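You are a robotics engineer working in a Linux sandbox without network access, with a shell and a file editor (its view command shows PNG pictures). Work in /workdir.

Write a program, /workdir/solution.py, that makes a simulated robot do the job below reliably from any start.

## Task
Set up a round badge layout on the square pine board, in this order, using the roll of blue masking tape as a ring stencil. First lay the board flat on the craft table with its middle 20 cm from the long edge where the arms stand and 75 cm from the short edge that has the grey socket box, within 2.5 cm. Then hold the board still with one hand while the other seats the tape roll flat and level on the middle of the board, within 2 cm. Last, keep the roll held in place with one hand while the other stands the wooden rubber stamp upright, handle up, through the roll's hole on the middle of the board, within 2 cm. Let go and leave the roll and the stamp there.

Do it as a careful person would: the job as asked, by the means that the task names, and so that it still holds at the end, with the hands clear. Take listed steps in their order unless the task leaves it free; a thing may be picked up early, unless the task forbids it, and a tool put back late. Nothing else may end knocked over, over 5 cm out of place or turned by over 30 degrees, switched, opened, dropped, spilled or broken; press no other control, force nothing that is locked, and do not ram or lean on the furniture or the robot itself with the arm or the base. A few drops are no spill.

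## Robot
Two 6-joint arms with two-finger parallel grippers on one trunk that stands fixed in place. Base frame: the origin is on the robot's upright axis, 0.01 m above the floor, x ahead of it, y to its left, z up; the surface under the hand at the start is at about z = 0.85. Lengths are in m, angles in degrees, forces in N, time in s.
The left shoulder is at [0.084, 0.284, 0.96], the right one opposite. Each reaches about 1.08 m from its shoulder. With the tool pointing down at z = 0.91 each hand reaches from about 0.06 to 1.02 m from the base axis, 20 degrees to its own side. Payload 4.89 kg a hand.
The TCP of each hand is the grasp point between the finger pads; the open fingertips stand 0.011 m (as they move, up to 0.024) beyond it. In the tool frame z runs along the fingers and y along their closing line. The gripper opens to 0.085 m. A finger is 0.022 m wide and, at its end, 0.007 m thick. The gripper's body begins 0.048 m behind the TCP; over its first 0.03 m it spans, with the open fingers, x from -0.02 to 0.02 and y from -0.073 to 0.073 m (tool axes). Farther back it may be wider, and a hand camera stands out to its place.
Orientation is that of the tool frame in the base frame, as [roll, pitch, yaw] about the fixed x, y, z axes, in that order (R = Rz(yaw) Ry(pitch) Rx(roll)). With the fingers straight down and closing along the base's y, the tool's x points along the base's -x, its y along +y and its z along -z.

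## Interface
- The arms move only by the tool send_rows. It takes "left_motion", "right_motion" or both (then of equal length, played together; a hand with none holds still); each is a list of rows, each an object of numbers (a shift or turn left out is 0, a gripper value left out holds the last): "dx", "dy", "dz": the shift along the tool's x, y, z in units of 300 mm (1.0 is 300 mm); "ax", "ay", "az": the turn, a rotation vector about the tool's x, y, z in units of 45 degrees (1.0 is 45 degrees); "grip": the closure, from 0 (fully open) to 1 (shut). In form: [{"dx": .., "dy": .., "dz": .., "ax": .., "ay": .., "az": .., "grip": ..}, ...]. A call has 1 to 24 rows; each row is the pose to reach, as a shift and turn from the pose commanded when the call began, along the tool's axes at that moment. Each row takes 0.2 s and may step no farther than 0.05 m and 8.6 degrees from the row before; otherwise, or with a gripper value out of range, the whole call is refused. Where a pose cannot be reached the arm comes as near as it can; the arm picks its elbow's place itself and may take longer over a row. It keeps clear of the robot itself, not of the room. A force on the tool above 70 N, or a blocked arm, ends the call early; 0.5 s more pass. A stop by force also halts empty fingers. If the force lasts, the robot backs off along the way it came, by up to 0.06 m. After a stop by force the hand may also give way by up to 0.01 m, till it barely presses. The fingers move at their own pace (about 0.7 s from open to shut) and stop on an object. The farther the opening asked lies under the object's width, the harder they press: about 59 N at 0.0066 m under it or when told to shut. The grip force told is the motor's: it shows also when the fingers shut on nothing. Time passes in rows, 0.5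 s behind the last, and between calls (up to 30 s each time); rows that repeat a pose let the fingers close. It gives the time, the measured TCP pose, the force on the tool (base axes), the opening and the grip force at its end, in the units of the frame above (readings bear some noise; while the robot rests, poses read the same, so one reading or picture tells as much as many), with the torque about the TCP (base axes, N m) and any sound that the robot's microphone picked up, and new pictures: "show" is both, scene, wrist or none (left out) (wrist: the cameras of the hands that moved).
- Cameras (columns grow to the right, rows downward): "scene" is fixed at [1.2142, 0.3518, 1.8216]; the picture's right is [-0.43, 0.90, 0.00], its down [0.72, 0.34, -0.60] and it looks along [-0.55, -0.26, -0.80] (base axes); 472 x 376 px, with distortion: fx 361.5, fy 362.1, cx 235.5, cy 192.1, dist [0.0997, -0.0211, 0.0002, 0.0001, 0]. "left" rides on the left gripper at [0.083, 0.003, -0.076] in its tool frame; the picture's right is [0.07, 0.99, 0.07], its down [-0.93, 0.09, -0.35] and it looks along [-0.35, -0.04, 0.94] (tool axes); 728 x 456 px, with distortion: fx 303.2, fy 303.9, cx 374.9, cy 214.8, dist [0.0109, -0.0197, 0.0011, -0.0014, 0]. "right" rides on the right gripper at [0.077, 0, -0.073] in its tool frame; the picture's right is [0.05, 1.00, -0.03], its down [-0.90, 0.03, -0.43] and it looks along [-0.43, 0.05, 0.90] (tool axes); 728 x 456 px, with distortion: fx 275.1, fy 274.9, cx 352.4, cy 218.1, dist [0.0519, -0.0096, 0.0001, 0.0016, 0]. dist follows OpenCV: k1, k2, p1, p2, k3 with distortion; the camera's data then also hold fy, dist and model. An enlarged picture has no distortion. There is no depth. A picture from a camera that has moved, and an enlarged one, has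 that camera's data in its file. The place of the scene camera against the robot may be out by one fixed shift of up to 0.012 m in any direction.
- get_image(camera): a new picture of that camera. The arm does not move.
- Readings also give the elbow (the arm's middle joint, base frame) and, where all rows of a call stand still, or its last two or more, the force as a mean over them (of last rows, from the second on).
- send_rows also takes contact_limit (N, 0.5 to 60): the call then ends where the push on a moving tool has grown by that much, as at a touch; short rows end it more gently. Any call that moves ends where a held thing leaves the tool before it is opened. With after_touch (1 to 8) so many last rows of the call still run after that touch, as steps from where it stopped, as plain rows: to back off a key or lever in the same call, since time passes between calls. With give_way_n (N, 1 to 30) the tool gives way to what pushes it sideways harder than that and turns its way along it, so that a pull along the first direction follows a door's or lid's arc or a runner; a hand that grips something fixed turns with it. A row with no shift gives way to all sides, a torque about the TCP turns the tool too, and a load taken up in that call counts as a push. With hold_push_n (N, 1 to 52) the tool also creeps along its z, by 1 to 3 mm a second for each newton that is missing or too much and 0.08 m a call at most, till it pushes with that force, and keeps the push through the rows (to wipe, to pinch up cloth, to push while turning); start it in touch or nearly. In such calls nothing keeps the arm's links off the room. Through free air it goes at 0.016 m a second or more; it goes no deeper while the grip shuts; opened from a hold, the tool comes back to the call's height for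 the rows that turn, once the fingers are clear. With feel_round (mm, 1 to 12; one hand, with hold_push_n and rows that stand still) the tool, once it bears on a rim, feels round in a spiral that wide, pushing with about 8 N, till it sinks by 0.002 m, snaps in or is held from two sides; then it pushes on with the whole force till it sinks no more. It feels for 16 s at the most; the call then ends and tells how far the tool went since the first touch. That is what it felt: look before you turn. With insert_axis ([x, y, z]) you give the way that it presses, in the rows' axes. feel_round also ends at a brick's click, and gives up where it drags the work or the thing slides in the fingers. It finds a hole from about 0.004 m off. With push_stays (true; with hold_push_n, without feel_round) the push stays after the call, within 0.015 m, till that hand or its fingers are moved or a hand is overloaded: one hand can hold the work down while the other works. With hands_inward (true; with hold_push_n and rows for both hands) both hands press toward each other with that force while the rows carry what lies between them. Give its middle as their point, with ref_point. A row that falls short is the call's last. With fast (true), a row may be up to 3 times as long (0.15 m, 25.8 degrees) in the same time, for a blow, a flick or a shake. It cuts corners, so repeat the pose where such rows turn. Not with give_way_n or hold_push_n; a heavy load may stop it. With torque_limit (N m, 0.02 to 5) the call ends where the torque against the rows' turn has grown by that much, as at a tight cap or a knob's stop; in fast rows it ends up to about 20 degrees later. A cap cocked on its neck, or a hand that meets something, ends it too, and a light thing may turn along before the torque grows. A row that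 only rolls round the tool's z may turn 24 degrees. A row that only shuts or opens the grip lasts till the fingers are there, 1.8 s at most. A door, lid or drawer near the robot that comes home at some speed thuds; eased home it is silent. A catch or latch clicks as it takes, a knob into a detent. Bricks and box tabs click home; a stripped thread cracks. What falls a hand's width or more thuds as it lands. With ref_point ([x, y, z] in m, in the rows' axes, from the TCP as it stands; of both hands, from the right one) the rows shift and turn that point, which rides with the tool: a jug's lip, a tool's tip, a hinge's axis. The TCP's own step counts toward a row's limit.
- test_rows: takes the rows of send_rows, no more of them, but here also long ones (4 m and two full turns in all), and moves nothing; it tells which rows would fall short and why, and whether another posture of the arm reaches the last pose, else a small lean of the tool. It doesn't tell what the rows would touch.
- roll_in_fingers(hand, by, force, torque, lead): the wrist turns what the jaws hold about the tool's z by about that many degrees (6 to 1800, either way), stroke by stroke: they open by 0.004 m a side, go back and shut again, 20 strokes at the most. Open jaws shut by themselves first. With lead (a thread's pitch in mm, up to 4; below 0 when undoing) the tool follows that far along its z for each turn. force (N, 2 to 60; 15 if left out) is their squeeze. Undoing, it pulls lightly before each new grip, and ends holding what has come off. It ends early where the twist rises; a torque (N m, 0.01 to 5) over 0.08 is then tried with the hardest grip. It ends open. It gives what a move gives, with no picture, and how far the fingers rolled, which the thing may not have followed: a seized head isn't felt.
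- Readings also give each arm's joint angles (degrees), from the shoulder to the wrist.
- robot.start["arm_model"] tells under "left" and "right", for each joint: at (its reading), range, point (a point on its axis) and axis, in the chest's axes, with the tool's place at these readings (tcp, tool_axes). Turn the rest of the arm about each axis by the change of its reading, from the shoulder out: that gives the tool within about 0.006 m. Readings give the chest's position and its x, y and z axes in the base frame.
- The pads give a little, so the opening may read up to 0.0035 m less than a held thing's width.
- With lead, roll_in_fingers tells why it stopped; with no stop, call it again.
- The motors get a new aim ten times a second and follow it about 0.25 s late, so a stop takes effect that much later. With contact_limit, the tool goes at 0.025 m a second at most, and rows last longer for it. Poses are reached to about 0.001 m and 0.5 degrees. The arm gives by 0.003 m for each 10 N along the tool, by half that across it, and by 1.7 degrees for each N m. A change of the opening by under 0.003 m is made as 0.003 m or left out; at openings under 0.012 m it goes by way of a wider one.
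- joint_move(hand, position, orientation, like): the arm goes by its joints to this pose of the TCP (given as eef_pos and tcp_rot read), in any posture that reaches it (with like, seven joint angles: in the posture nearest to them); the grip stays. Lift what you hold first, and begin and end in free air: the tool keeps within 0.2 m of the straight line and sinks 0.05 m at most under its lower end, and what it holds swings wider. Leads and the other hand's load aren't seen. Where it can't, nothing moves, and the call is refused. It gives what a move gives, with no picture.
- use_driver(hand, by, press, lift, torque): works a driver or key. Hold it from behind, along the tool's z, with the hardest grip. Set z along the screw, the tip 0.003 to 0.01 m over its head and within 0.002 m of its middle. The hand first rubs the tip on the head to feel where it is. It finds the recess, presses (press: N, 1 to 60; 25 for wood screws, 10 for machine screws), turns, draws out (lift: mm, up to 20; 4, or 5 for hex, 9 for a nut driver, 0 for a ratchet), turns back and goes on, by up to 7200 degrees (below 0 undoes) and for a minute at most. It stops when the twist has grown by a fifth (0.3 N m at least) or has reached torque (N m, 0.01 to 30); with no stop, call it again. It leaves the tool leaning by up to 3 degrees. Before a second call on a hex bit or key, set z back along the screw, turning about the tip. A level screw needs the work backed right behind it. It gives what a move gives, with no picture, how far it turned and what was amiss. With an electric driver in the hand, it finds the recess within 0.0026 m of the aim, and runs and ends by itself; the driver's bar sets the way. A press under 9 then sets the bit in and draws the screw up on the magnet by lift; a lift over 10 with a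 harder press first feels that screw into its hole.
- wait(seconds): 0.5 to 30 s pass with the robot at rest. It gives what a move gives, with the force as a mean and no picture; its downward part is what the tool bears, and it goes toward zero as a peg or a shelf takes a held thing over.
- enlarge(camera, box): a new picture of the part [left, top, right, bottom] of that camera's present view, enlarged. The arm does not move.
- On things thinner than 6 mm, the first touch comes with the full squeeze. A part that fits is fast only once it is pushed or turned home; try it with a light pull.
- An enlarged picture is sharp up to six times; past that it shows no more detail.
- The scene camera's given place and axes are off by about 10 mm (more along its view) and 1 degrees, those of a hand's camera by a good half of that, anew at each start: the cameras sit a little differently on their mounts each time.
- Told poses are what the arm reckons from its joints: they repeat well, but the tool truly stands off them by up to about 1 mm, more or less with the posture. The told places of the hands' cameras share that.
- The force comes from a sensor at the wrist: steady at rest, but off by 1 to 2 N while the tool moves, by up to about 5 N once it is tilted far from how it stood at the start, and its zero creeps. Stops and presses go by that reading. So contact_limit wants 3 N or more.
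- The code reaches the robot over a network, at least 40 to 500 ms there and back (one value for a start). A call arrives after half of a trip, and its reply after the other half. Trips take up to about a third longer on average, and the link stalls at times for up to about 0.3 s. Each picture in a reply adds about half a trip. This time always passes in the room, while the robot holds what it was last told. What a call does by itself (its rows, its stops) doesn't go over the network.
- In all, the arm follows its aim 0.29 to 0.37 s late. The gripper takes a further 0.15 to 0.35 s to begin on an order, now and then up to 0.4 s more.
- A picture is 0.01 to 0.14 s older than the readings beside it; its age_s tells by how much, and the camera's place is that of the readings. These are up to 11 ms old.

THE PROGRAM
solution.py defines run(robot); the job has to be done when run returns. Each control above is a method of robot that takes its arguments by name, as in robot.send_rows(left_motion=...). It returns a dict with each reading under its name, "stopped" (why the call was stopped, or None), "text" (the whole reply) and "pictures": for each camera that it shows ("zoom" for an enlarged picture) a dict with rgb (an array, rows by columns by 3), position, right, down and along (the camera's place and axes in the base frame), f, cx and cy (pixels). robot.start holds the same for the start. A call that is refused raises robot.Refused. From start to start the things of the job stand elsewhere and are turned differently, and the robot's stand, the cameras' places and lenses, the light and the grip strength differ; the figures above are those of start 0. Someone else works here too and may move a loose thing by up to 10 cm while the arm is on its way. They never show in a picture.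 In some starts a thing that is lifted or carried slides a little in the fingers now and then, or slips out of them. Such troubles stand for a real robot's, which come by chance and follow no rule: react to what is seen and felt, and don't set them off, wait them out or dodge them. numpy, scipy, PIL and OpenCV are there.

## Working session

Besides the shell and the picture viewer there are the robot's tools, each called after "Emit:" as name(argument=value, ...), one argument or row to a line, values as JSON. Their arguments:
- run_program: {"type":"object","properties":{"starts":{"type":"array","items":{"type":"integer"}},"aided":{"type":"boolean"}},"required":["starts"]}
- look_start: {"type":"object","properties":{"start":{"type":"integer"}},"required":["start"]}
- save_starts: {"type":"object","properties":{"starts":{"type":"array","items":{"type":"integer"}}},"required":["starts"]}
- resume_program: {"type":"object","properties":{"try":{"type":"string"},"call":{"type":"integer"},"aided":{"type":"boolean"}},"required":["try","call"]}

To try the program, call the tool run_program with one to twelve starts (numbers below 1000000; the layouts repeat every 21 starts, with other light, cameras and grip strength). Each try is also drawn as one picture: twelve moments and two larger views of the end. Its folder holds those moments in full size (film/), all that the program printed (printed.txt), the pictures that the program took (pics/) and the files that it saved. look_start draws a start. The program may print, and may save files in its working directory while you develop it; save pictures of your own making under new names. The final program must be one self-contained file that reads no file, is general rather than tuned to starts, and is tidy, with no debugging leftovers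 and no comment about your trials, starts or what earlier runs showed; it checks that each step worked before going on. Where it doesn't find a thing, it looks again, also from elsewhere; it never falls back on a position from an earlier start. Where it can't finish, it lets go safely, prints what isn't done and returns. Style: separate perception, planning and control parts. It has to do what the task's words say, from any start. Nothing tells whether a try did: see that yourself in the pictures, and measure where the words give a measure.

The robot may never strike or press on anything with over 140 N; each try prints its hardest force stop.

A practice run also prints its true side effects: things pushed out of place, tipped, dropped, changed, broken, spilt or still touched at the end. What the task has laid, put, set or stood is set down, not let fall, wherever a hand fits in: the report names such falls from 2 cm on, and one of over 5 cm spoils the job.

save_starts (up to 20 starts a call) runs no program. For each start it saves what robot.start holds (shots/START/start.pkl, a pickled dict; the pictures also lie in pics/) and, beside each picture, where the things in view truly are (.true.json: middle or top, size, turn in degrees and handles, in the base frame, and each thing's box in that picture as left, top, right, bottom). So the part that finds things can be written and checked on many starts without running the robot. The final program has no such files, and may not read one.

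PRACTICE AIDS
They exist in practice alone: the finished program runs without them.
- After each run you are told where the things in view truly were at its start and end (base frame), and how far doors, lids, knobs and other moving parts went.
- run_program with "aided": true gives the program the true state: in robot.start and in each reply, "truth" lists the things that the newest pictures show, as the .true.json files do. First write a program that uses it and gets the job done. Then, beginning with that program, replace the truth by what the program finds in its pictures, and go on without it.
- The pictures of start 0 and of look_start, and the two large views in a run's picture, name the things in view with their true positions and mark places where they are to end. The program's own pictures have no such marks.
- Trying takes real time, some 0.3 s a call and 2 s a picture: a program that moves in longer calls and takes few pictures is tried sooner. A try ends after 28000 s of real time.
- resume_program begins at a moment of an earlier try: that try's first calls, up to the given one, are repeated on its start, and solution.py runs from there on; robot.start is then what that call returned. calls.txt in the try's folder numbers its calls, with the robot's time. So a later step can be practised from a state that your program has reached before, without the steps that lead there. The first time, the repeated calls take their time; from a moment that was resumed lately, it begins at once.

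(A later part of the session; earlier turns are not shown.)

Emit:
run_program(
  starts=[113,114,115,116,117,118,119,120,121,122],
  aided=true,
)

```text
start 113: the program ran to its end; ended at 393 s after 143 calls; force stops 0; side effects: none; picture: runs/020_start113/film.png
truly, at the start (base frame, m): square pine plaque middle [0.718, 0.242, 0.858], turned 108.0 degrees; table front strip top [0.697, -0.042, 0.852], turned -94.0 degrees; masking tape middle [0.797, -0.233, 0.865], turned 173.0 degrees; rubber stamp middle [0.653, -0.252, 0.891], turned -76.0 degrees; glue bottle nozzle cap middle [0.688, -0.382, 1.055], turned -16.0 degrees; big white glue bottle middle [0.688, -0.382, 0.946], turned -16.0 degrees
truly, at the end (base frame, m): square pine plaque middle [0.773, -0.03, 0.858], turned 108.0 degrees; table front strip top [0.697, -0.042, 0.852], turned -94.0 degrees; masking tape middle [0.77, -0.029, 0.877], turned -146.0 degrees; rubber stamp middle [0.769, -0.032, 0.903], turned -75.0 degrees; glue bottle nozzle cap middle [0.688, -0.382, 1.055], turned -16.0 degrees; big white glue bottle middle [0.688, -0.382, 0.946], turned -16.0 degrees; mug middle [0.795, 0.523, 0.901], turned -8.0 degrees
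truly, parts that move: heat tool switch slides from 0 (shut) to 9 (open) mm: 0 at the start, 0 to 0 on the way, 0 at the end
Setback: injected.
Done: the board is on its mark, with the tape roll and the stamp on its middle.

start 114: the program ran to its end; ended at 546 s after 202 calls; force stops 0; side effects: stain bottle tipped; stain bottle was pushed out of place; stain bottle/cap was dropped, not set down; picture: runs/020_start114/film.png
truly, at the start (base frame, m): square pine plaque middle [0.796, 0.382, 0.87], turned -179.0 degrees; table front strip top [0.744, 0.008, 0.864], turned -88.0 degrees; masking tape middle [0.723, -0.326, 0.876], turned -35.0 degrees; rubber stamp middle [0.775, -0.45, 0.903], turned -74.0 degrees; stain bottle nozzle cap middle [0.787, -0.166, 1.04], turned 133.0 degrees; brown stain squeeze bottle middle [0.789, -0.164, 0.944], turned 133.0 degrees
truly, at the end (base frame, m): square pine plaque middle [0.822, 0.032, 0.87], turned -160.0 degrees; table front strip top [0.744, 0.008, 0.864], turned -88.0 degrees; masking tape middle [0.822, 0.032, 0.888], turned -39.0 degrees; rubber stamp middle [0.82, 0.031, 0.915], turned -40.0 degrees; lid middle [0.669, 0.649, 0.972], turned 139.0 degrees; tea tin middle [0.669, 0.649, 0.921], turned 139.0 degrees; stain bottle nozzle cap middle [0.766, -0.425, 0.894], turned -54.0 degrees
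truly, parts that move: heat tool switch slides from 0 (shut) to 9 (open) mm: 0 at the start, 0 to 0 on the way, 0 at the end
Setback: injected.
Done: the board is on its mark, with the tape roll and the stamp on its middle.

start 115: the program ran to its end; ended at 351 s after 141 calls; force stops 0; side effects: none; picture: runs/020_start115/film.png
truly, at the start (base frame, m): square pine plaque middle [0.771, 0.35, 0.859], turned 88.0 degrees; table front strip top [0.682, 0.01, 0.853], turned -94.0 degrees; masking tape middle [0.637, -0.156, 0.865], turned -127.0 degrees; rubber stamp middle [0.723, -0.578, 0.892], turned -113.0 degrees; dark blue felt squeegee middle [0.872, -0.281, 0.855], turned -82.0 degrees
truly, at the end (base frame, m): square pine plaque middle [0.747, 0.023, 0.859], turned 84.0 degrees; table front strip top [0.682, 0.01, 0.853], turned -94.0 degrees; masking tape middle [0.746, 0.023, 0.877], turned -126.0 degrees; rubber stamp middle [0.744, 0.023, 0.904], turned -130.0 degrees
truly, parts that move: heat tool switch slides from 0 (shut) to 9 (open) mm: 0 at the start, 0 to 0 on the way, 0 at the end
Setback: injected.
Done: the board is on its mark, with the tape roll and the stamp on its middle.

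start 116: the program ran to its end; ended at 367 s after 145 calls; force stops 0; side effects: none; picture: runs/020_start116/film.png
truly, at the start (base frame, m): square pine plaque middle [0.737, 0.461, 0.867], turned 74.0 degrees; table front strip top [0.693, 0.051, 0.861], turned -87.0 degrees; masking tape middle [0.647, -0.177, 0.873], turned -35.0 degrees; rubber stamp middle [0.659, -0.488, 0.9], turned -80.0 degrees; glue stick middle [0.675, -0.341, 0.909], turned 170.0 degrees; ink bottle cap middle [0.831, -0.187, 0.985], turned -76.0 degrees; black ink bottle middle [0.831, -0.187, 0.925], turned -76.0 degrees
truly, at the end (base frame, m): square pine plaque middle [0.774, 0.075, 0.867], turned 110.0 degrees; table front strip top [0.693, 0.051, 0.861], turned -87.0 degrees; masking tape middle [0.773, 0.076, 0.885], turned -30.0 degrees; rubber stamp middle [0.773, 0.076, 0.912], turned 30.0 degrees; glue stick middle [0.675, -0.341, 0.909], turned 170.0 degrees; ink bottle cap middle [0.831, -0.187, 0.985], turned -76.0 degrees
truly, parts that move: heat tool switch slides from 0 (shut) to 9 (open) mm: 0 at the start, 0 to 0 on the way, 0 at the end
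Setback: injected.
Done: the board is on its mark, with the tape roll and the stamp on its middle.

start 117: the program ran to its end; ended at 446 s after 177 calls; force stops 0; side effects: none; picture: runs/020_start117/film.png
truly, at the start (base frame, m): 
truly, at the end (base frame, m): square pine plaque middle [0.781, 0.056, 0.874], turned 149.0 degrees; table front strip top [0.706, 0.042, 0.868], turned -92.0 degrees; masking tape middle [0.782, 0.058, 0.893], turned 5.0 degrees; rubber stamp middle [0.781, 0.057, 0.919], turned -31.0 degrees; lid middle [0.671, -0.602, 0.981], turned 164.0 degrees; tea tin middle [0.671, -0.602, 0.927], turned 164.0 degrees; wood stain tin middle [0.76, 0.683, 0.927], turned -16.0 degrees
truly, parts that move: heat tool switch slides from 0 (shut) to 9 (open) mm: 0 at the start, 0 to 0 on the way, 0 at the end
Setback: injected.
Done: the board is on its mark, with the tape roll and the stamp on its middle.

start 118: the program ran to its end; ended at 359 s after 145 calls; force stops 0; side effects: none; picture: runs/020_start118/film.png
truly, at the start (base frame, m): square pine plaque middle [0.66, 0.316, 0.867], turned -18.0 degrees; table front strip top [0.675, 0.035, 0.861], turned -92.0 degrees; masking tape middle [0.668, -0.182, 0.874], turned -88.0 degrees; rubber stamp middle [0.632, -0.331, 0.9], turned -104.0 degrees; glue stick middle [0.724, 0.496, 0.91], turned -164.0 degrees; ink bottle cap middle [0.886, 0.386, 0.985], turned 107.0 degrees; black ink bottle middle [0.886, 0.386, 0.925], turned 107.0 degrees; wide flat glue brush middle [0.88, 0.169, 0.867], turned -16.0 degrees; dark blue felt squeegee middle [0.88, -0.261, 0.864], turned 16.0 degrees; short speckled paper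 offcut middle [0.961, 0.531, 0.861], its own corners [[1.009, 0.502, 0.861], [0.931, 0.558, 0.861], [0.914, 0.558, 0.861], [1.003, 0.493, 0.861]], 100% lying open; wood stain tin middle [0.606, -0.558, 0.92], turned 152.0 degrees
truly, at the end (base frame, m): square pine plaque middle [0.749, 0.05, 0.867], turned -5.0 degrees; table front strip top [0.675, 0.035, 0.861], turned -92.0 degrees; masking tape middle [0.748, 0.05, 0.886], turned -89.0 degrees; rubber stamp middle [0.748, 0.05, 0.912], turned -40.0 degrees; wood stain tin middle [0.606, -0.558, 0.92], turned 152.0 degrees; glue stick middle [0.724, 0.496, 0.91], turned -164.0 degrees; ink bottle cap middle [0.886, 0.386, 0.985], turned 107.0 degrees
truly, parts that move: heat tool switch slides from 0 (shut) to 9 (open) mm: 0 at the start, 0 to 0 on the way, 0 at the end
Setback: stopped in row 15 (right hand): the held thing left the tool; the commanded pose is now the measured one.
Done: the board is on its mark, with the tape roll and the stamp on its middle.

start 119: the program ran to its end; ended at 350 s after 143 calls; force stops 0; side effects: none; picture: runs/020_start119/film.png
truly, at the start (base frame, m): square pine plaque middle [0.717, 0.204, 0.866], turned -141.0 degrees; table front strip top [0.747, 0.08, 0.86], turned -83.0 degrees; masking tape middle [0.736, -0.226, 0.872], turned 14.0 degrees; rubber stamp middle [0.863, -0.441, 0.899], turned -79.0 degrees; stain bottle nozzle cap middle [0.649, 0.455, 1.036], turned -80.0 degrees; brown stain squeeze bottle middle [0.645, 0.454, 0.94], turned -80.0 degrees; glue bottle nozzle cap middle [0.906, -0.137, 1.062], turned -80.0 degrees; glue stick middle [0.884, -0.296, 0.908], turned 47.0 degrees; big white glue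 bottle middle [0.906, -0.137, 0.954], turned -80.0 degrees; wide flat glue brush middle [0.933, 0.244, 0.866], turned 59.0 degrees
truly, at the end (base frame, m): square pine plaque middle [0.814, 0.1, 0.866], turned -137.0 degrees; table front strip top [0.747, 0.08, 0.86], turned -83.0 degrees; masking tape middle [0.814, 0.099, 0.884], turned 17.0 degrees; rubber stamp middle [0.814, 0.1, 0.911], turned -50.0 degrees; stain bottle nozzle cap middle [0.649, 0.455, 1.036], turned -80.0 degrees; brown stain squeeze bottle middle [0.645, 0.454, 0.94], turned -80.0 degrees
truly, parts that move: heat tool switch slides from 0 (shut) to 9 (open) mm: 0 at the start, 0 to 0 on the way, 0 at the end
Setback: injected.
Done: the board is on its mark, with the tape roll and the stamp on its middle.

start 120: the program ran to its end; ended at 366 s after 151 calls; force stops 0; side effects: none; picture: runs/020_start120/film.png
truly, at the start (base frame, m): square pine plaque middle [0.639, 0.294, 0.858], turned 89.0 degrees; table front strip top [0.68, -0.011, 0.852], turned -89.0 degrees; masking tape middle [0.657, -0.409, 0.865], turned -41.0 degrees; rubber stamp middle [0.657, -0.536, 0.891], turned -91.0 degrees; ink bottle cap middle [0.653, -0.204, 0.976], turned -39.0 degrees; black ink bottle middle [0.653, -0.204, 0.916], turned -39.0 degrees; dark blue felt squeegee middle [0.871, -0.269, 0.855], turned -128.0 degrees; wide flat glue brush middle [0.865, 0.119, 0.858], turned -2.0 degrees; round paint brush middle [0.964, -0.205, 0.86], turned -15.0 degrees
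truly, at the end (base frame, m): square pine plaque middle [0.755, 0.006, 0.858], turned 80.0 degrees; table front strip top [0.68, -0.011, 0.852], turned -89.0 degrees; masking tape middle [0.755, 0.004, 0.877], turned -42.0 degrees; rubber stamp middle [0.756, 0.005, 0.903], turned -31.0 degrees; wood stain tin middle [0.681, 0.534, 0.911], turned 162.0 degrees; ink bottle cap middle [0.653, -0.204, 0.976], turned -39.0 degrees; black ink bottle middle [0.653, -0.204, 0.916], turned -39.0 degrees; lid middle [0.89, 0.428, 0.96], turned 112.0 degrees
truly, parts that move: heat tool switch slides from 0 (shut) to 9 (open) mm: 0 at the start, 0 to 0 on the way, 0 at the end
Setback: injected.
Done: the board is on its mark, with the tape roll and the stamp on its middle.

start 121: the program ran to its end; ended at 392 s after 159 calls; force stops 0; side effects: none; picture: runs/020_start121/film.png
truly, at the start (base frame, m): square pine plaque middle [0.636, 0.289, 0.863], turned 4.0 degrees; table front strip top [0.672, 0.043, 0.857], turned -92.0 degrees; masking tape middle [0.771, -0.279, 0.87], turned 13.0 degrees; rubber stamp middle [0.612, -0.203, 0.896], turned -92.0 degrees; lid middle [0.913, 0.358, 0.963], turned 119.0 degrees
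truly, at the end (base frame, m): square pine plaque middle [0.745, 0.058, 0.863], turned 35.0 degrees; table front strip top [0.672, 0.043, 0.857], turned -92.0 degrees; masking tape middle [0.744, 0.06, 0.882], turned 13.0 degrees; rubber stamp middle [0.745, 0.06, 0.908], turned -30.0 degrees
truly, parts that move: heat tool switch slides from 0 (shut) to 9 (open) mm: 0 at the start, 0 to 0 on the way, 0 at the end
Setback: injected.
Done: the board is on its mark, with the tape roll and the stamp on its middle.

start 122: the program ran to its end; ended at 562 s after 225 calls; force stops 0; side effects: none; picture: runs/020_start122/film.png
truly, at the start (base frame, m): square pine plaque middle [0.81, 0.286, 0.872], turned -121.0 degrees; table front strip top [0.737, -0.054, 0.866], turned -93.0 degrees; masking tape middle [0.676, -0.467, 0.878], turned -86.0 degrees; rubber stamp middle [0.804, -0.52, 0.905], turned -78.0 degrees; ink bottle cap middle [0.815, -0.367, 0.99], turned -80.0 degrees; black ink bottle middle [0.815, -0.367, 0.93], turned -80.0 degrees; dark blue felt squeegee middle [0.991, -0.357, 0.869], turned -73.0 degrees
truly, at the end (base frame, m): square pine plaque middle [0.803, -0.041, 0.872], turned -80.0 degrees; table front strip top [0.737, -0.054, 0.866], turned -93.0 degrees; masking tape middle [0.802, -0.042, 0.89], turned -86.0 degrees; rubber stamp middle [0.802, -0.041, 0.917], turned 136.0 degrees; ink bottle cap middle [0.815, -0.367, 0.99], turned -80.0 degrees; black ink bottle middle [0.815, -0.367, 0.93], turned -80.0 degrees
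truly, parts that move: heat tool switch slides from 0 (shut) to 9 (open) mm: 0 at the start, 0 to 0 on the way, 0 at the end
Setback: injected.
Setback: the stamp does not stand.
Done: the board is on its mark, with the tape roll and the stamp on its middle.
```

```bash
cd /workdir && ls && ls runs | tail -20 && cat dev/lg.sh && dev/lg.sh 020_start114 | head -150
```

```text
__pycache__
dev
pics
runs
shots
solution.py
src
start0
view
017_start107
018_start0
019_start100
019_start105
019_start107
019_start108
019_start109
019_start110
019_start111
019_start112
020_start113
020_start114
020_start115
020_start116
020_start117
020_start118
020_start119
020_start120
020_start121
020_start122
#!/bin/bash
# lg.sh run_start pattern
sed -e 's/  */ /g' -e 's/stopped in row/STOP/' -e 's/(.* hand): the force on.*//' -e "s/{'contact_limit': \([0-9.]*\)}/CL\1/" -e 's/, /,/g' /workdir/runs/$1/log.txt | cut -c1-190
survey
SCENE Table(corner=array([ 0.639,-0.727]),yaw=np.float64(1.7000000000003084),z=np.float64(0.8629999999999909)) mark [0.817 0.028] board [0.797 0.381 0.863] yaw 1 s0.995 q1.00 T0 err [ 0.5 -1
lay_board
push_board
park right
 #29 t54.3 r n11 g [ 0.519 -0.44 1.189 -0. -0.1 0. ] w0.0851 F[0.7,0.5,0.1] T[-0.08,0.1,-0.02] oF0.1 
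 #30 t57.6 l n13 g [0.916 0.381 0.924 1.3 0. 0. ] w0.0851 F[1.1,-0.4,0.0] T[0.05,0.15,0.0] oF-0.3 
 #31 t60.4 l n19 g CL4.5 [0.916 0.382 0.887 1.3 0. 0.1 ] w0.0851 F[0.6,-0.6,1.2] T[0.1,0.08,0.01] oF0.0 STOP 11 
TOUCH 13.3
 #32 t63.4 l n7 g [0.916 0.383 0.937 1.3 0. 0. ] w0.0851 F[0.2,-0.4,-0.6] T[0.03,0.03,-0.01] oF-0.2 
locate left board
 #33 t68.5 l n21 g [ 0.844 0.429 1.045 59.9 20. -0.1 ] w0.0851 F[1.3,0.2,0.1] T[-0.04,0.18,-0.06] oF0.0 
SEE v18 board [0.829 0.442 0.863] yaw 2 s0.995 q1.00 T0 err [ 0.2 -1.7 -1. ] -0d tilt 0 age 0
push_board
park right
 #35 t75.2 l n19 g [ 0.947 0.435 0.925 2.4 -12. -0.1 ] w0.0851 F[-0.6,-0.1,-0.7] T[0.01,-0.12,0.01] oF-0.1 
 #36 t79.4 l n19 g CL4.5 [ 0.946 0.435 0.877 1.9 -12. -0. ] w0.0851 F[-0.2,-0.7,1.2] T[0.14,0.03,0.03] oF-0.1 STOP 18 
TOUCH 1.5
 #37 t80.6 l n2 g [ 0.947 0.436 0.88 1.9 -12. -0.1 ] w0.0851 F[0.0,-0.7,0.0] T[0.09,0.0,0.02] oF0.0 
CONTRA v19 False board [0.829 0.442 0.863] yaw 2 s0.995 q1.00 T0 err [ 0.2 -1.7 -1. ] -0d tilt 0 age 0
 #39 t83.4 l n5 g CL15 [ 0.907 0.437 0.881 1.8 -11.8 0.3 ] w0.0851 F[1.8,-0.6,-0.1] T[0.1,0.14,0.02] oF0.1 
 #40 t84.5 l n2 g [ 0.914 0.436 0.882 1.8 -11.8 0.3 ] w0.0851 F[-0.5,-0.4,0.1] T[0.04,-0.05,0.01] oF0.0 
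 #41 t86.7 l n7 g [ 0.914 0.436 0.933 1.8 -11.8 0.3 ] w0.0851 F[0.2,-0.5,-0.4] T[0.05,0.02,0.02] oF-0.2 
locate left board
 #42 t89.3 l n9 g [0.836 0.427 1.052 0.2 9.9 0.1 ] w0.0851 F[0.6,-0.7,0.2] T[0.08,0.08,-0.02] oF0.1 
SEE v20 board [0.801 0.443 0.863] yaw 2 s0.994 q1.00 T0 err [ 0.7 -1. -1. ] -0d tilt 0 age 0
push_board
park right
 #44 t93.4 l n9 g [ 0.92 0.461 0.924 2.1 -0.1 -0.2 ] w0.0851 F[0.3,-0.5,0.4] T[0.07,0.04,0.0] oF0.7 
 #45 t97.6 l n19 g CL4.5 [0.919 0.461 0.875 1.7 0.1 0. ] w0.0851 F[0.6,0.3,0.7] T[-0.04,0.09,0.02] oF0.5 STOP 18 
TOUCH 1.6
 #46 t98.7 l n2 g [0.919 0.462 0.879 1.7 0.1 0.1 ] w0.0851 F[0.6,0.2,-0.5] T[-0.04,0.09,0.0] oF0.5 
CONTRA v21 False board [0.801 0.443 0.863] yaw 2 s0.994 q1.00 T0 err [ 0.7 -1. -1. ] -0d tilt 0 age 0
 #48 t103.0 l n6 g CL15 [ 0.842 0.448 0.878 2.2 0.1 -0. ] w0.0851 F[1.0,0.0,-0.1] T[-0.02,0.1,0.01] oF0.6 
 #49 t104.2 l n2 g [ 0.85 0.45 0.879 2.2 0.2 -0. ] w0.0851 F[0.7,-0.1,0.3] T[-0.02,0.09,0.0] oF0.7 
 #50 t106.3 l n7 g [ 0.85 0.449 0.93 2.2 0.1 -0. ] w0.0851 F[0.5,-0.6,-0.3] T[0.07,0.08,-0.01] oF0.6 
locate left board
 #51 t108.5 l n7 g [ 0.802 0.415 1.044 -0.2 19.8 -0.1 ] w0.0851 F[1.1,-0.4,0.0] T[0.05,0.15,-0.03] oF0.9 
SEE v22 board [0.736 0.437 0.863] yaw 2 s0.994 q1.00 T0 err [ 0.1 -0.9 -1. ] 0d tilt 0 age 0
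push_board
park right
 #53 t115.4 l n24 g [ 0.728 0.554 0.926 92.3 -11.7 0. ] w0.0851 F[0.4,-0.8,0.1] T[0.12,0.06,0.02] oF0.2 
 #54 t116.3 l n1 g [ 0.728 0.555 0.926 92.2 -12.5 0. ] w0.0851 F[0.1,-0.9,-0.2] T[0.11,0.0,0.02] oF0.1 
 #55 t120.4 l n19 g CL4.5 [ 0.728 0.554 0.877 92.3 -11.7 -0.1 ] w0.0851 F[0.5,-0.5,0.9] T[0.03,0.04,0.03] oF0.3 STOP 17 
TOUCH 1.6
 #56 t121.6 l n2 g [ 0.728 0.554 0.88 92.3 -11.8 -0. ] w0.0851 F[0.7,-0.5,-0.7] T[0.09,0.1,0.02] oF0.3 
CONTRA v23 False board [0.736 0.437 0.863] yaw 2 s0.994 q1.00 T0 err [ 0.1 -0.9 -1. ] 0d tilt 0 age 0
 #58 t134.0 l n24 g CL15 [ 0.741 0.272 0.879 104. -12.3 -0.1 ] w0.0851 F[0.1,1.4,1.1] T[-0.01,0.08,0.03] oF0.4 
 #59 t141.0 l n14 g CL15 [ 0.769 0.124 0.88 110. -12.2 0.1 ] w0.0851 F[0.5,0.8,0.5] T[-0.02,0.1,0.05] oF0.1 
 #60 t142.2 l n2 g [ 0.768 0.132 0.882 109.9 -12.1 0.1 ] w0.0851 F[0.5,-0.6,-0.4] T[0.11,0.06,0.02] oF0.0 
 #61 t144.3 l n7 g [ 0.767 0.132 0.933 109.9 -12.2 0.2 ] w0.0851 F[0.2,-0.7,-0.3] T[0.09,0.02,-0.02] oF0.3 
locate left board
 #62 t147.3 l n11 g [ 0.791 0.094 1.045 120.1 20.2 -0.2 ] w0.0851 F[0.4,0.1,0.0] T[-0.05,0.07,0.0] oF-0.2 
SEE v24 board [0.823 0.031 0.863] yaw 20 s0.996 q1.00 T0 err [ 0.9 -0.6 -1. ] 0d tilt 0 age 0
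review
park right
locate left board
 #64 t149.8 l n5 g [ 0.804 0.097 1.044 120.1 20.2 -0.2 ] w0.0851 F[0.1,-0.4,0.0] T[0.03,0.03,0.02] oF-0.1 
SEE v25 board [0.823 0.031 0.863] yaw 20 s0.995 q1.00 T0 err [ 1. -0.7 -1. ] 0d tilt 0 age 0
park left
 #66 t156.0 l n24 g [ 0.534 0.426 1.186 5. 1.2 -0.3 ] w0.0851 F[0.5,0.0,-0.2] T[0.01,0.07,0.0] oF0.9 
 #67 t157.3 l n3 g [ 0.52 0.44 1.19 -0. 0.2 0.4 ] w0.0851 F[0.6,-0.3,0.2] T[0.05,0.09,0.01] oF0.8 
locate right tape roll
 #68 t160.8 r n13 g [ 0.768 -0.33 0.969 0.1 20. -0.1 ] w0.0851 F[-1.6,0.7,0.0] T[-0.05,-0.19,-0.02] oF-0.1 
SEE v26 tape roll [ 0.722 -0.326 0.863] yaw 0 s1.002 q1.00 T0 err [-1.2 -0.3 -0.5] 0d tilt 0 age 0
seat_roll
holding left board 
park right
 #70 t166.9 r n15 g [ 0.52 -0.44 1.19 0.1 0. 0. ] w0.0851 F[-0.2,0.3,-0.1] T[-0.03,-0.02,0.01] oF-0.2 
 #71 t169.2 l n3 g1.0 [ 0.52 0.44 1.19 -0. 0.2 0.4 ] w0.0 F[0.4,-0.2,-0.3] T[0.02,0.07,0.0] oF-0.3 
 #72 t173.8 l n19 g [ 0.85 0.13 0.946 -14.9 0. -22. ] w0.0 F[1.0,0.4,0.6] T[-0.06,0.15,-0.03] oF-0.2 
 #73 t177.8 l n19 g CL4.5 [ 0.85 0.13 0.9 -14.9 -0.1 -22. ] w0.0 F[1.6,-0.2,1.3] T[0.01,0.21,-0.06] oF0.0 STOP 17 
TOUCH 0.4
 #74 t179.6 l n5 g {'hold_push_n': 8,'push_stays': True} [ 0.85 0.13 0.9 -14.9 -0.2 -22. ] w0.0 F[0.4,0.2,8.4] T[-0.02,0.31,-0.08] oF0.0 
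take right tape roll
 #75 t181.5 r n3 g0.45 [ 0.52 -0.44 1.19 0.1 0. 0. ] w0.0464 F[-0.4,0.6,0.1] T[-0.07,-0.05,0.0] oF8.1 
 #76 t185.8 r n17 g [ 0.678 -0.346 0.967 -60.1 -19.9 0.1 ] w0.0464 F[-1.3,-0.1,0.5] T[0.01,-0.17,0.1] oF8.3 
SEE v27 tape roll [ 0.722 -0.327 0.863] yaw -0 s1.000 q1.00 T0 err [-0.7 -0.9 -0.5] 0d tilt 0 age 0
 #78 t190.8 r n20 g CL4.5 [ 0.679 -0.346 0.893 -60.1 -19.9 -0. ] w0.0464 F[-0.8,0.3,-0.1] T[-0.06,-0.11,0.08] oF8.6 
TOUCH None
CONTRA v28 False tape roll [ 0.722 -0.327 0.863] yaw -0 s1.000 q1.00 T0 err [-0.7 -0.9 -0.5] 0d tilt 0 age 0
 #80 t192.9 r n3 g1.0 [ 0.679 -0.347 0.893 -59.9 -20. -0.4 ] w0.0195 F[-1.0,-0.4,0.1] T[0.01,-0.08,0.09] oF8.9 
set_down right tape roll
 #81 t194.7 r n5 g [ 0.679 -0.346 0.922 -59.9 -20. -0.4 ] w0.0195 F[-1.5,0.1,-0.8] T[-0.01,-0.15,0.1] oF8.6 
ROUTE cost 0.0 max 2.3 end 0.0
CARRY [ 0.679 -0.346 0.922 -59.9 -20. -0.4 ] -> [ 0.78 0.011 0.935 -59.9 -20. -0.4 ] rise 0.001 edge 0.02
 #82 t201.8 r n24 g [ 0.711 0.012 0.936 -40.7 -11.1 0. ] w0.0192 F[-0.7,0.4,-1.2] T[-0.12,-0.1,0.02] oF8.9 
 #83 t203.8 r n6 g [ 0.78 0.012 0.934 -59.5 -20.3 -0.5 ] w0.0192 F[-1.3,0.9,-1.2] T[-0.15,-0.1,0.07] oF7.1 
INHAND v29 tape roll used True q1.00 shift [ 0.9 -1.3 0.7] tilt 4.1 err [ 2.3 -1. -1.4] blind [ 2. -0.2 -2.1] truetilt 5 age 0
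 #87 t207.6 r n19 g CL4.5 [ 0.78 0.011 0.908 -60.2 -19.9 -0.2 ] w0.0192 F[-0.8,-0.4,0.4] T[0.08,-0.16,0.08] oF8.5 STOP 13 
TOUCH 2.8
 #88 t209.6 r n3 g0.45 [ 0.78 0.011 0.908 -60.2 -19.9 -0.2 ] w0.0456 F[-1.2,-0.2,-0.6] T[0.01,-0.18,0.11] oF8.4 
 #89 t212.1 r n9 g [ 0.78 0.011 0.983 -60.1 -20.1 -0.6 ] w0.0456 F[-1.5,-0.1,-0.1] T[0.01,-0.18,0.1] oF8.9 
 #90 t213.6 l n4 g [ 0.85 0.13 0.922 -15.4 -0.2 -22. ] w0.0 F[1.1,0.1,0.0] T[-0.04,0.16,-0.06] oF-0.1 
review
park right
 #91 t218.6 r n21 g [ 0.52 -0.44 1.189 -0.1 -0.2 0.1 ] w0.0456 F[-0.4,-0.3,0.2] T[0.04,-0.04,-0.02] oF0.2 
locate left board
 #92 t224.3 l n24 g [ 0.841 0.101 1.03 78. 17.5 -2.5 ] w0.0 F[0.7,0.3,0.1] T[-0.06,0.11,-0.02] oF0.1 
 #93 t226.1 l n5 g [ 0.84 0.097 1.045 89.8 20.1 0. ] w0.0 F[0.7,-0.2,0.5] T[0.02,0.12,-0.05] oF0.3 
 #94 t228.4 l n3 g0.0 [ 0.84 0.097 1.044 89.8 20.1 0. ] w0.0851 F[0.4,0.0,0.2] T[-0.01,0.07,-0.02] oF0.4 
SEE v31 board [0.823 0.031 0.863] yaw 20 s0.994 q1.00 T0 err [ 0.8 -0.8 -1. ] 0d tilt 0 age 0
park right
locate left tape roll
 #96 t231.2 l n7 g [ 0.835 0.092 0.967 90.3 20.1 0. ] w0.0851 F[1.2,0.5,0.9] T[-0.04,0.16,-0.03] oF0.5 
SEE v32 tape roll [0.822 0.031 0.875] yaw 0 s1.006 q1.00 T0 err [ 0.6 -0.9 -0.5] 0d tilt 0 age 0
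park left
 #98 t236.9 l n23 g [ 0.52 0.44 1.19 -0.2 0. 0.3 ] w0.0851 F[0.7,-0.4,0.0] T[0.05,0.09,-0.01] oF0.1 
locate right stamp
 #99 t240.7 r n15 g [ 0.822 -0.454 0.989 -0. 20.1 0.1 ] w0.0456 F[-1.1,-0.1,0.8] T[0.07,-0.17,-0.05] oF-0.1 
 #100 t242.8 r n3 g0.0 [ 0.822 -0.454 0.989 -0. 20.1 0.1 ] w0.0851 F[-0.9,-0.1,0.8] T[0.07,-0.13,-0.05] oF0.1 
SEE v33 stamp [ 0.774 -0.451 0.863] yaw 106 s1.002 q0.96 T0 err [-0.9 -0.8 -0.9] -0d tilt 0 age 0
stand_stamp
holding left tape roll 
park right
 #102 t248.7 r n15 g [ 0.52 -0.441 1.19 -0. 0. 0.1 ] w0.0851 F[-0.7,0.1,0.3] T[-0.02,-0.1,-0.01] oF0.4 
 #103 t251.2 l n3 g1.0 [ 0.521 0.44 1.19 -0.2 0. 0.2 ] w0.0 F[0.7,-0.5,0.5] T[0.06,0.11,0.0] oF0.2 
 #104 t255.8 l n19 g [ 0.822 0.092 0.969 0.2 0.1 -41.9 ] w0.0 F[1.0,-0.1,0.9] T[0.04,0.11,-0.09] oF-0.4 
 #105 t259.9 l n19 g CL4.5 [ 0.822 0.092 0.922 -0.2 -0.3 -42.2 ] w0.0 F[1.1,0.4,2.1] T[0.06,0.12,-0.08] oF-0.6 STOP 17 
TOUCH -0.3
 #106 t261.6 l n5 g {'hold_push_n': 8,'push_stays': True} [ 0.822 0.092 0.922 -0.3 -0.3 -42.4 ] w0.0 F[0.2,0.1,7.7] T[-0.01,0.16,-0.06] oF-0.5 
locate right tape roll
 #107 t267.3 r n24 g [ 0.775 -0.042 1.01 -64. -2.9 0.1 ] w0.0851 F[-0.3,-0.1,0.3] T[0.01,-0.05,0.01] oF8.0 
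 #108 t269.6 r n8 g [ 0.83 -0.014 0.981 -74.8 20.1 0.1 ] w0.0851 F[0.5,-0.3,1.0] T[0.01,0.07,-0.01] oF7.2 
SEE v34 tape roll [0.821 0.031 0.875] yaw 0 s0.998 q1.00 T0 err [-0.1 -1.1 -0.6] 0d tilt 0 age 0
take right stamp
 #110 t271.8 r n3 g0.31 [ 0.83 -0.014 0.981 -74.8 20.1 0.2 ] w0.0584 F[0.7,-0.6,1.2] T[0.03,0.07,0.0] oF7.3 
 #111 t277.5 r n24 g [ 0.657 -0.364 1.089 -52.5 -2.2 -0.3 ] w0.0584 F[-0.7,0.1,0.1] T[-0.02,-0.11,0.02] oF7.8 
 #112 t281.5 r n16 g [ 0.773 -0.451 0.997 15.7 -10.1 -0.2 ] w0.0584 F[0.2,0.7,0.3] T[-0.11,0.02,0.01] oF7.6 
SEE v35 stamp [ 0.774 -0.451 0.863] yaw 106 s0.999 q0.95 T0 err [-1.2 -0.6 -1. ] -0d tilt 0 age 0
 #114 t286.4 r n18 g CL4.5 [ 0.773 -0.451 0.932 15.7 -10.2 -0.2 ] w0.0584 F[-0.2,0.0,0.2] T[-0.01,-0.04,0.02] oF7.3 
TOUCH None
CONTRA v36 False stamp [ 0.774 -0.451 0.863] yaw 106 s0.999 q0.95 T0 err [-1.2 -0.6 -1. ] -0d tilt 0 age 0
 #116 t288.8 r n3 g1.0 [ 0.773 -0.451 0.932 15.9 -10.3 -0.1 ] w0.0312 F[-0.2,-0.8,2.3] T[0.06,-0.08,0.01] oF7.4 
 #117 t290.6 r n5 g [ 0.773 -0.451 0.962 15.9 -10.2 -0.2 ] w0.0312 F[0.2,0.6,-0.6] T[-0.11,0.03,-0.04] oF7.7 
ROUTE cost 0.0 max 30.2 end 30.2
CARRY [ 0.773 -0.451 0.962 15.9 -10.2 -0.2 ] -> [ 0.8 -0.178 0.987 79.532 -43.298 -35.373] rise 0.000 edge 0.14
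 #118 t297.2 r n24 g [ 0.784 -0.405 0.972 35.2 -14.9 -19.8 ] w0.0312 F[-0.2,-0.5,0.0] T[0.02,-0.03,0.09] oF7.4 
 #119 t301.9 r n20 g [ 0.799 -0.178 0.987 79.3 -43.3 -34.9 ] w0.0304 F[3.1,-2.6,-1.0] T[0.11,0.13,0.4] oF7.5 
INJECT 0.209
 #120 t303.7 r n3 g0.52 [ 0.8 -0.177 0.987 79.3 -43.3 -34.9 ] w0.0403 F[2.5,-2.0,-0.3] T[0.08,0.13,0.4] oF7.7 
 #121 t305.4 r n3 g0.31 [ 0.8 -0.177 0.987 79.3 -43.3 -34.9 ] w0.0584 F[2.4,-2.3,-0.6] T[0.13,0.09,0.43] oF7.7 
 #122 t307.0 r n4 g [ 0.8 -0.178 1.017 79.3 -43.3 -34.9 ] w0.0584 F[1.0,-2.0,-0.5] T[0.09,0.01,0.29] oF7.6 
 #123 t309.1 r n3 g1.0 [ 0.8 -0.178 1.017 79.3 -43.3 -35. ] w0.0 F[1.0,-1.9,-0.4] T[0.08,0.02,0.28] oF7.4 
 #124 t311.0 r n3 g0.31 [ 0.8 -0.178 1.017 79.3 -43.3 -35. ] w0.0584 F[1.3,-1.7,-0.5] T[0.09,0.02,0.26] oF7.4 
 #125 t313.4 r n8 g [ 0.799 -0.178 1.082 79.3 -43.3 -35. ] w0.0584 F[1.3,-2.0,-0.3] T[0.07,0.08,0.3] oF7.5 
 #126 t316.3 l n4 g [ 0.822 0.092 0.944 -0.2 -0.3 -42.2 ] w0.0 F[1.1,0.1,0.7] T[0.0,0.11,-0.1] oF-0.2 
TROUBLE in stand_stamp injected
review
park right
```

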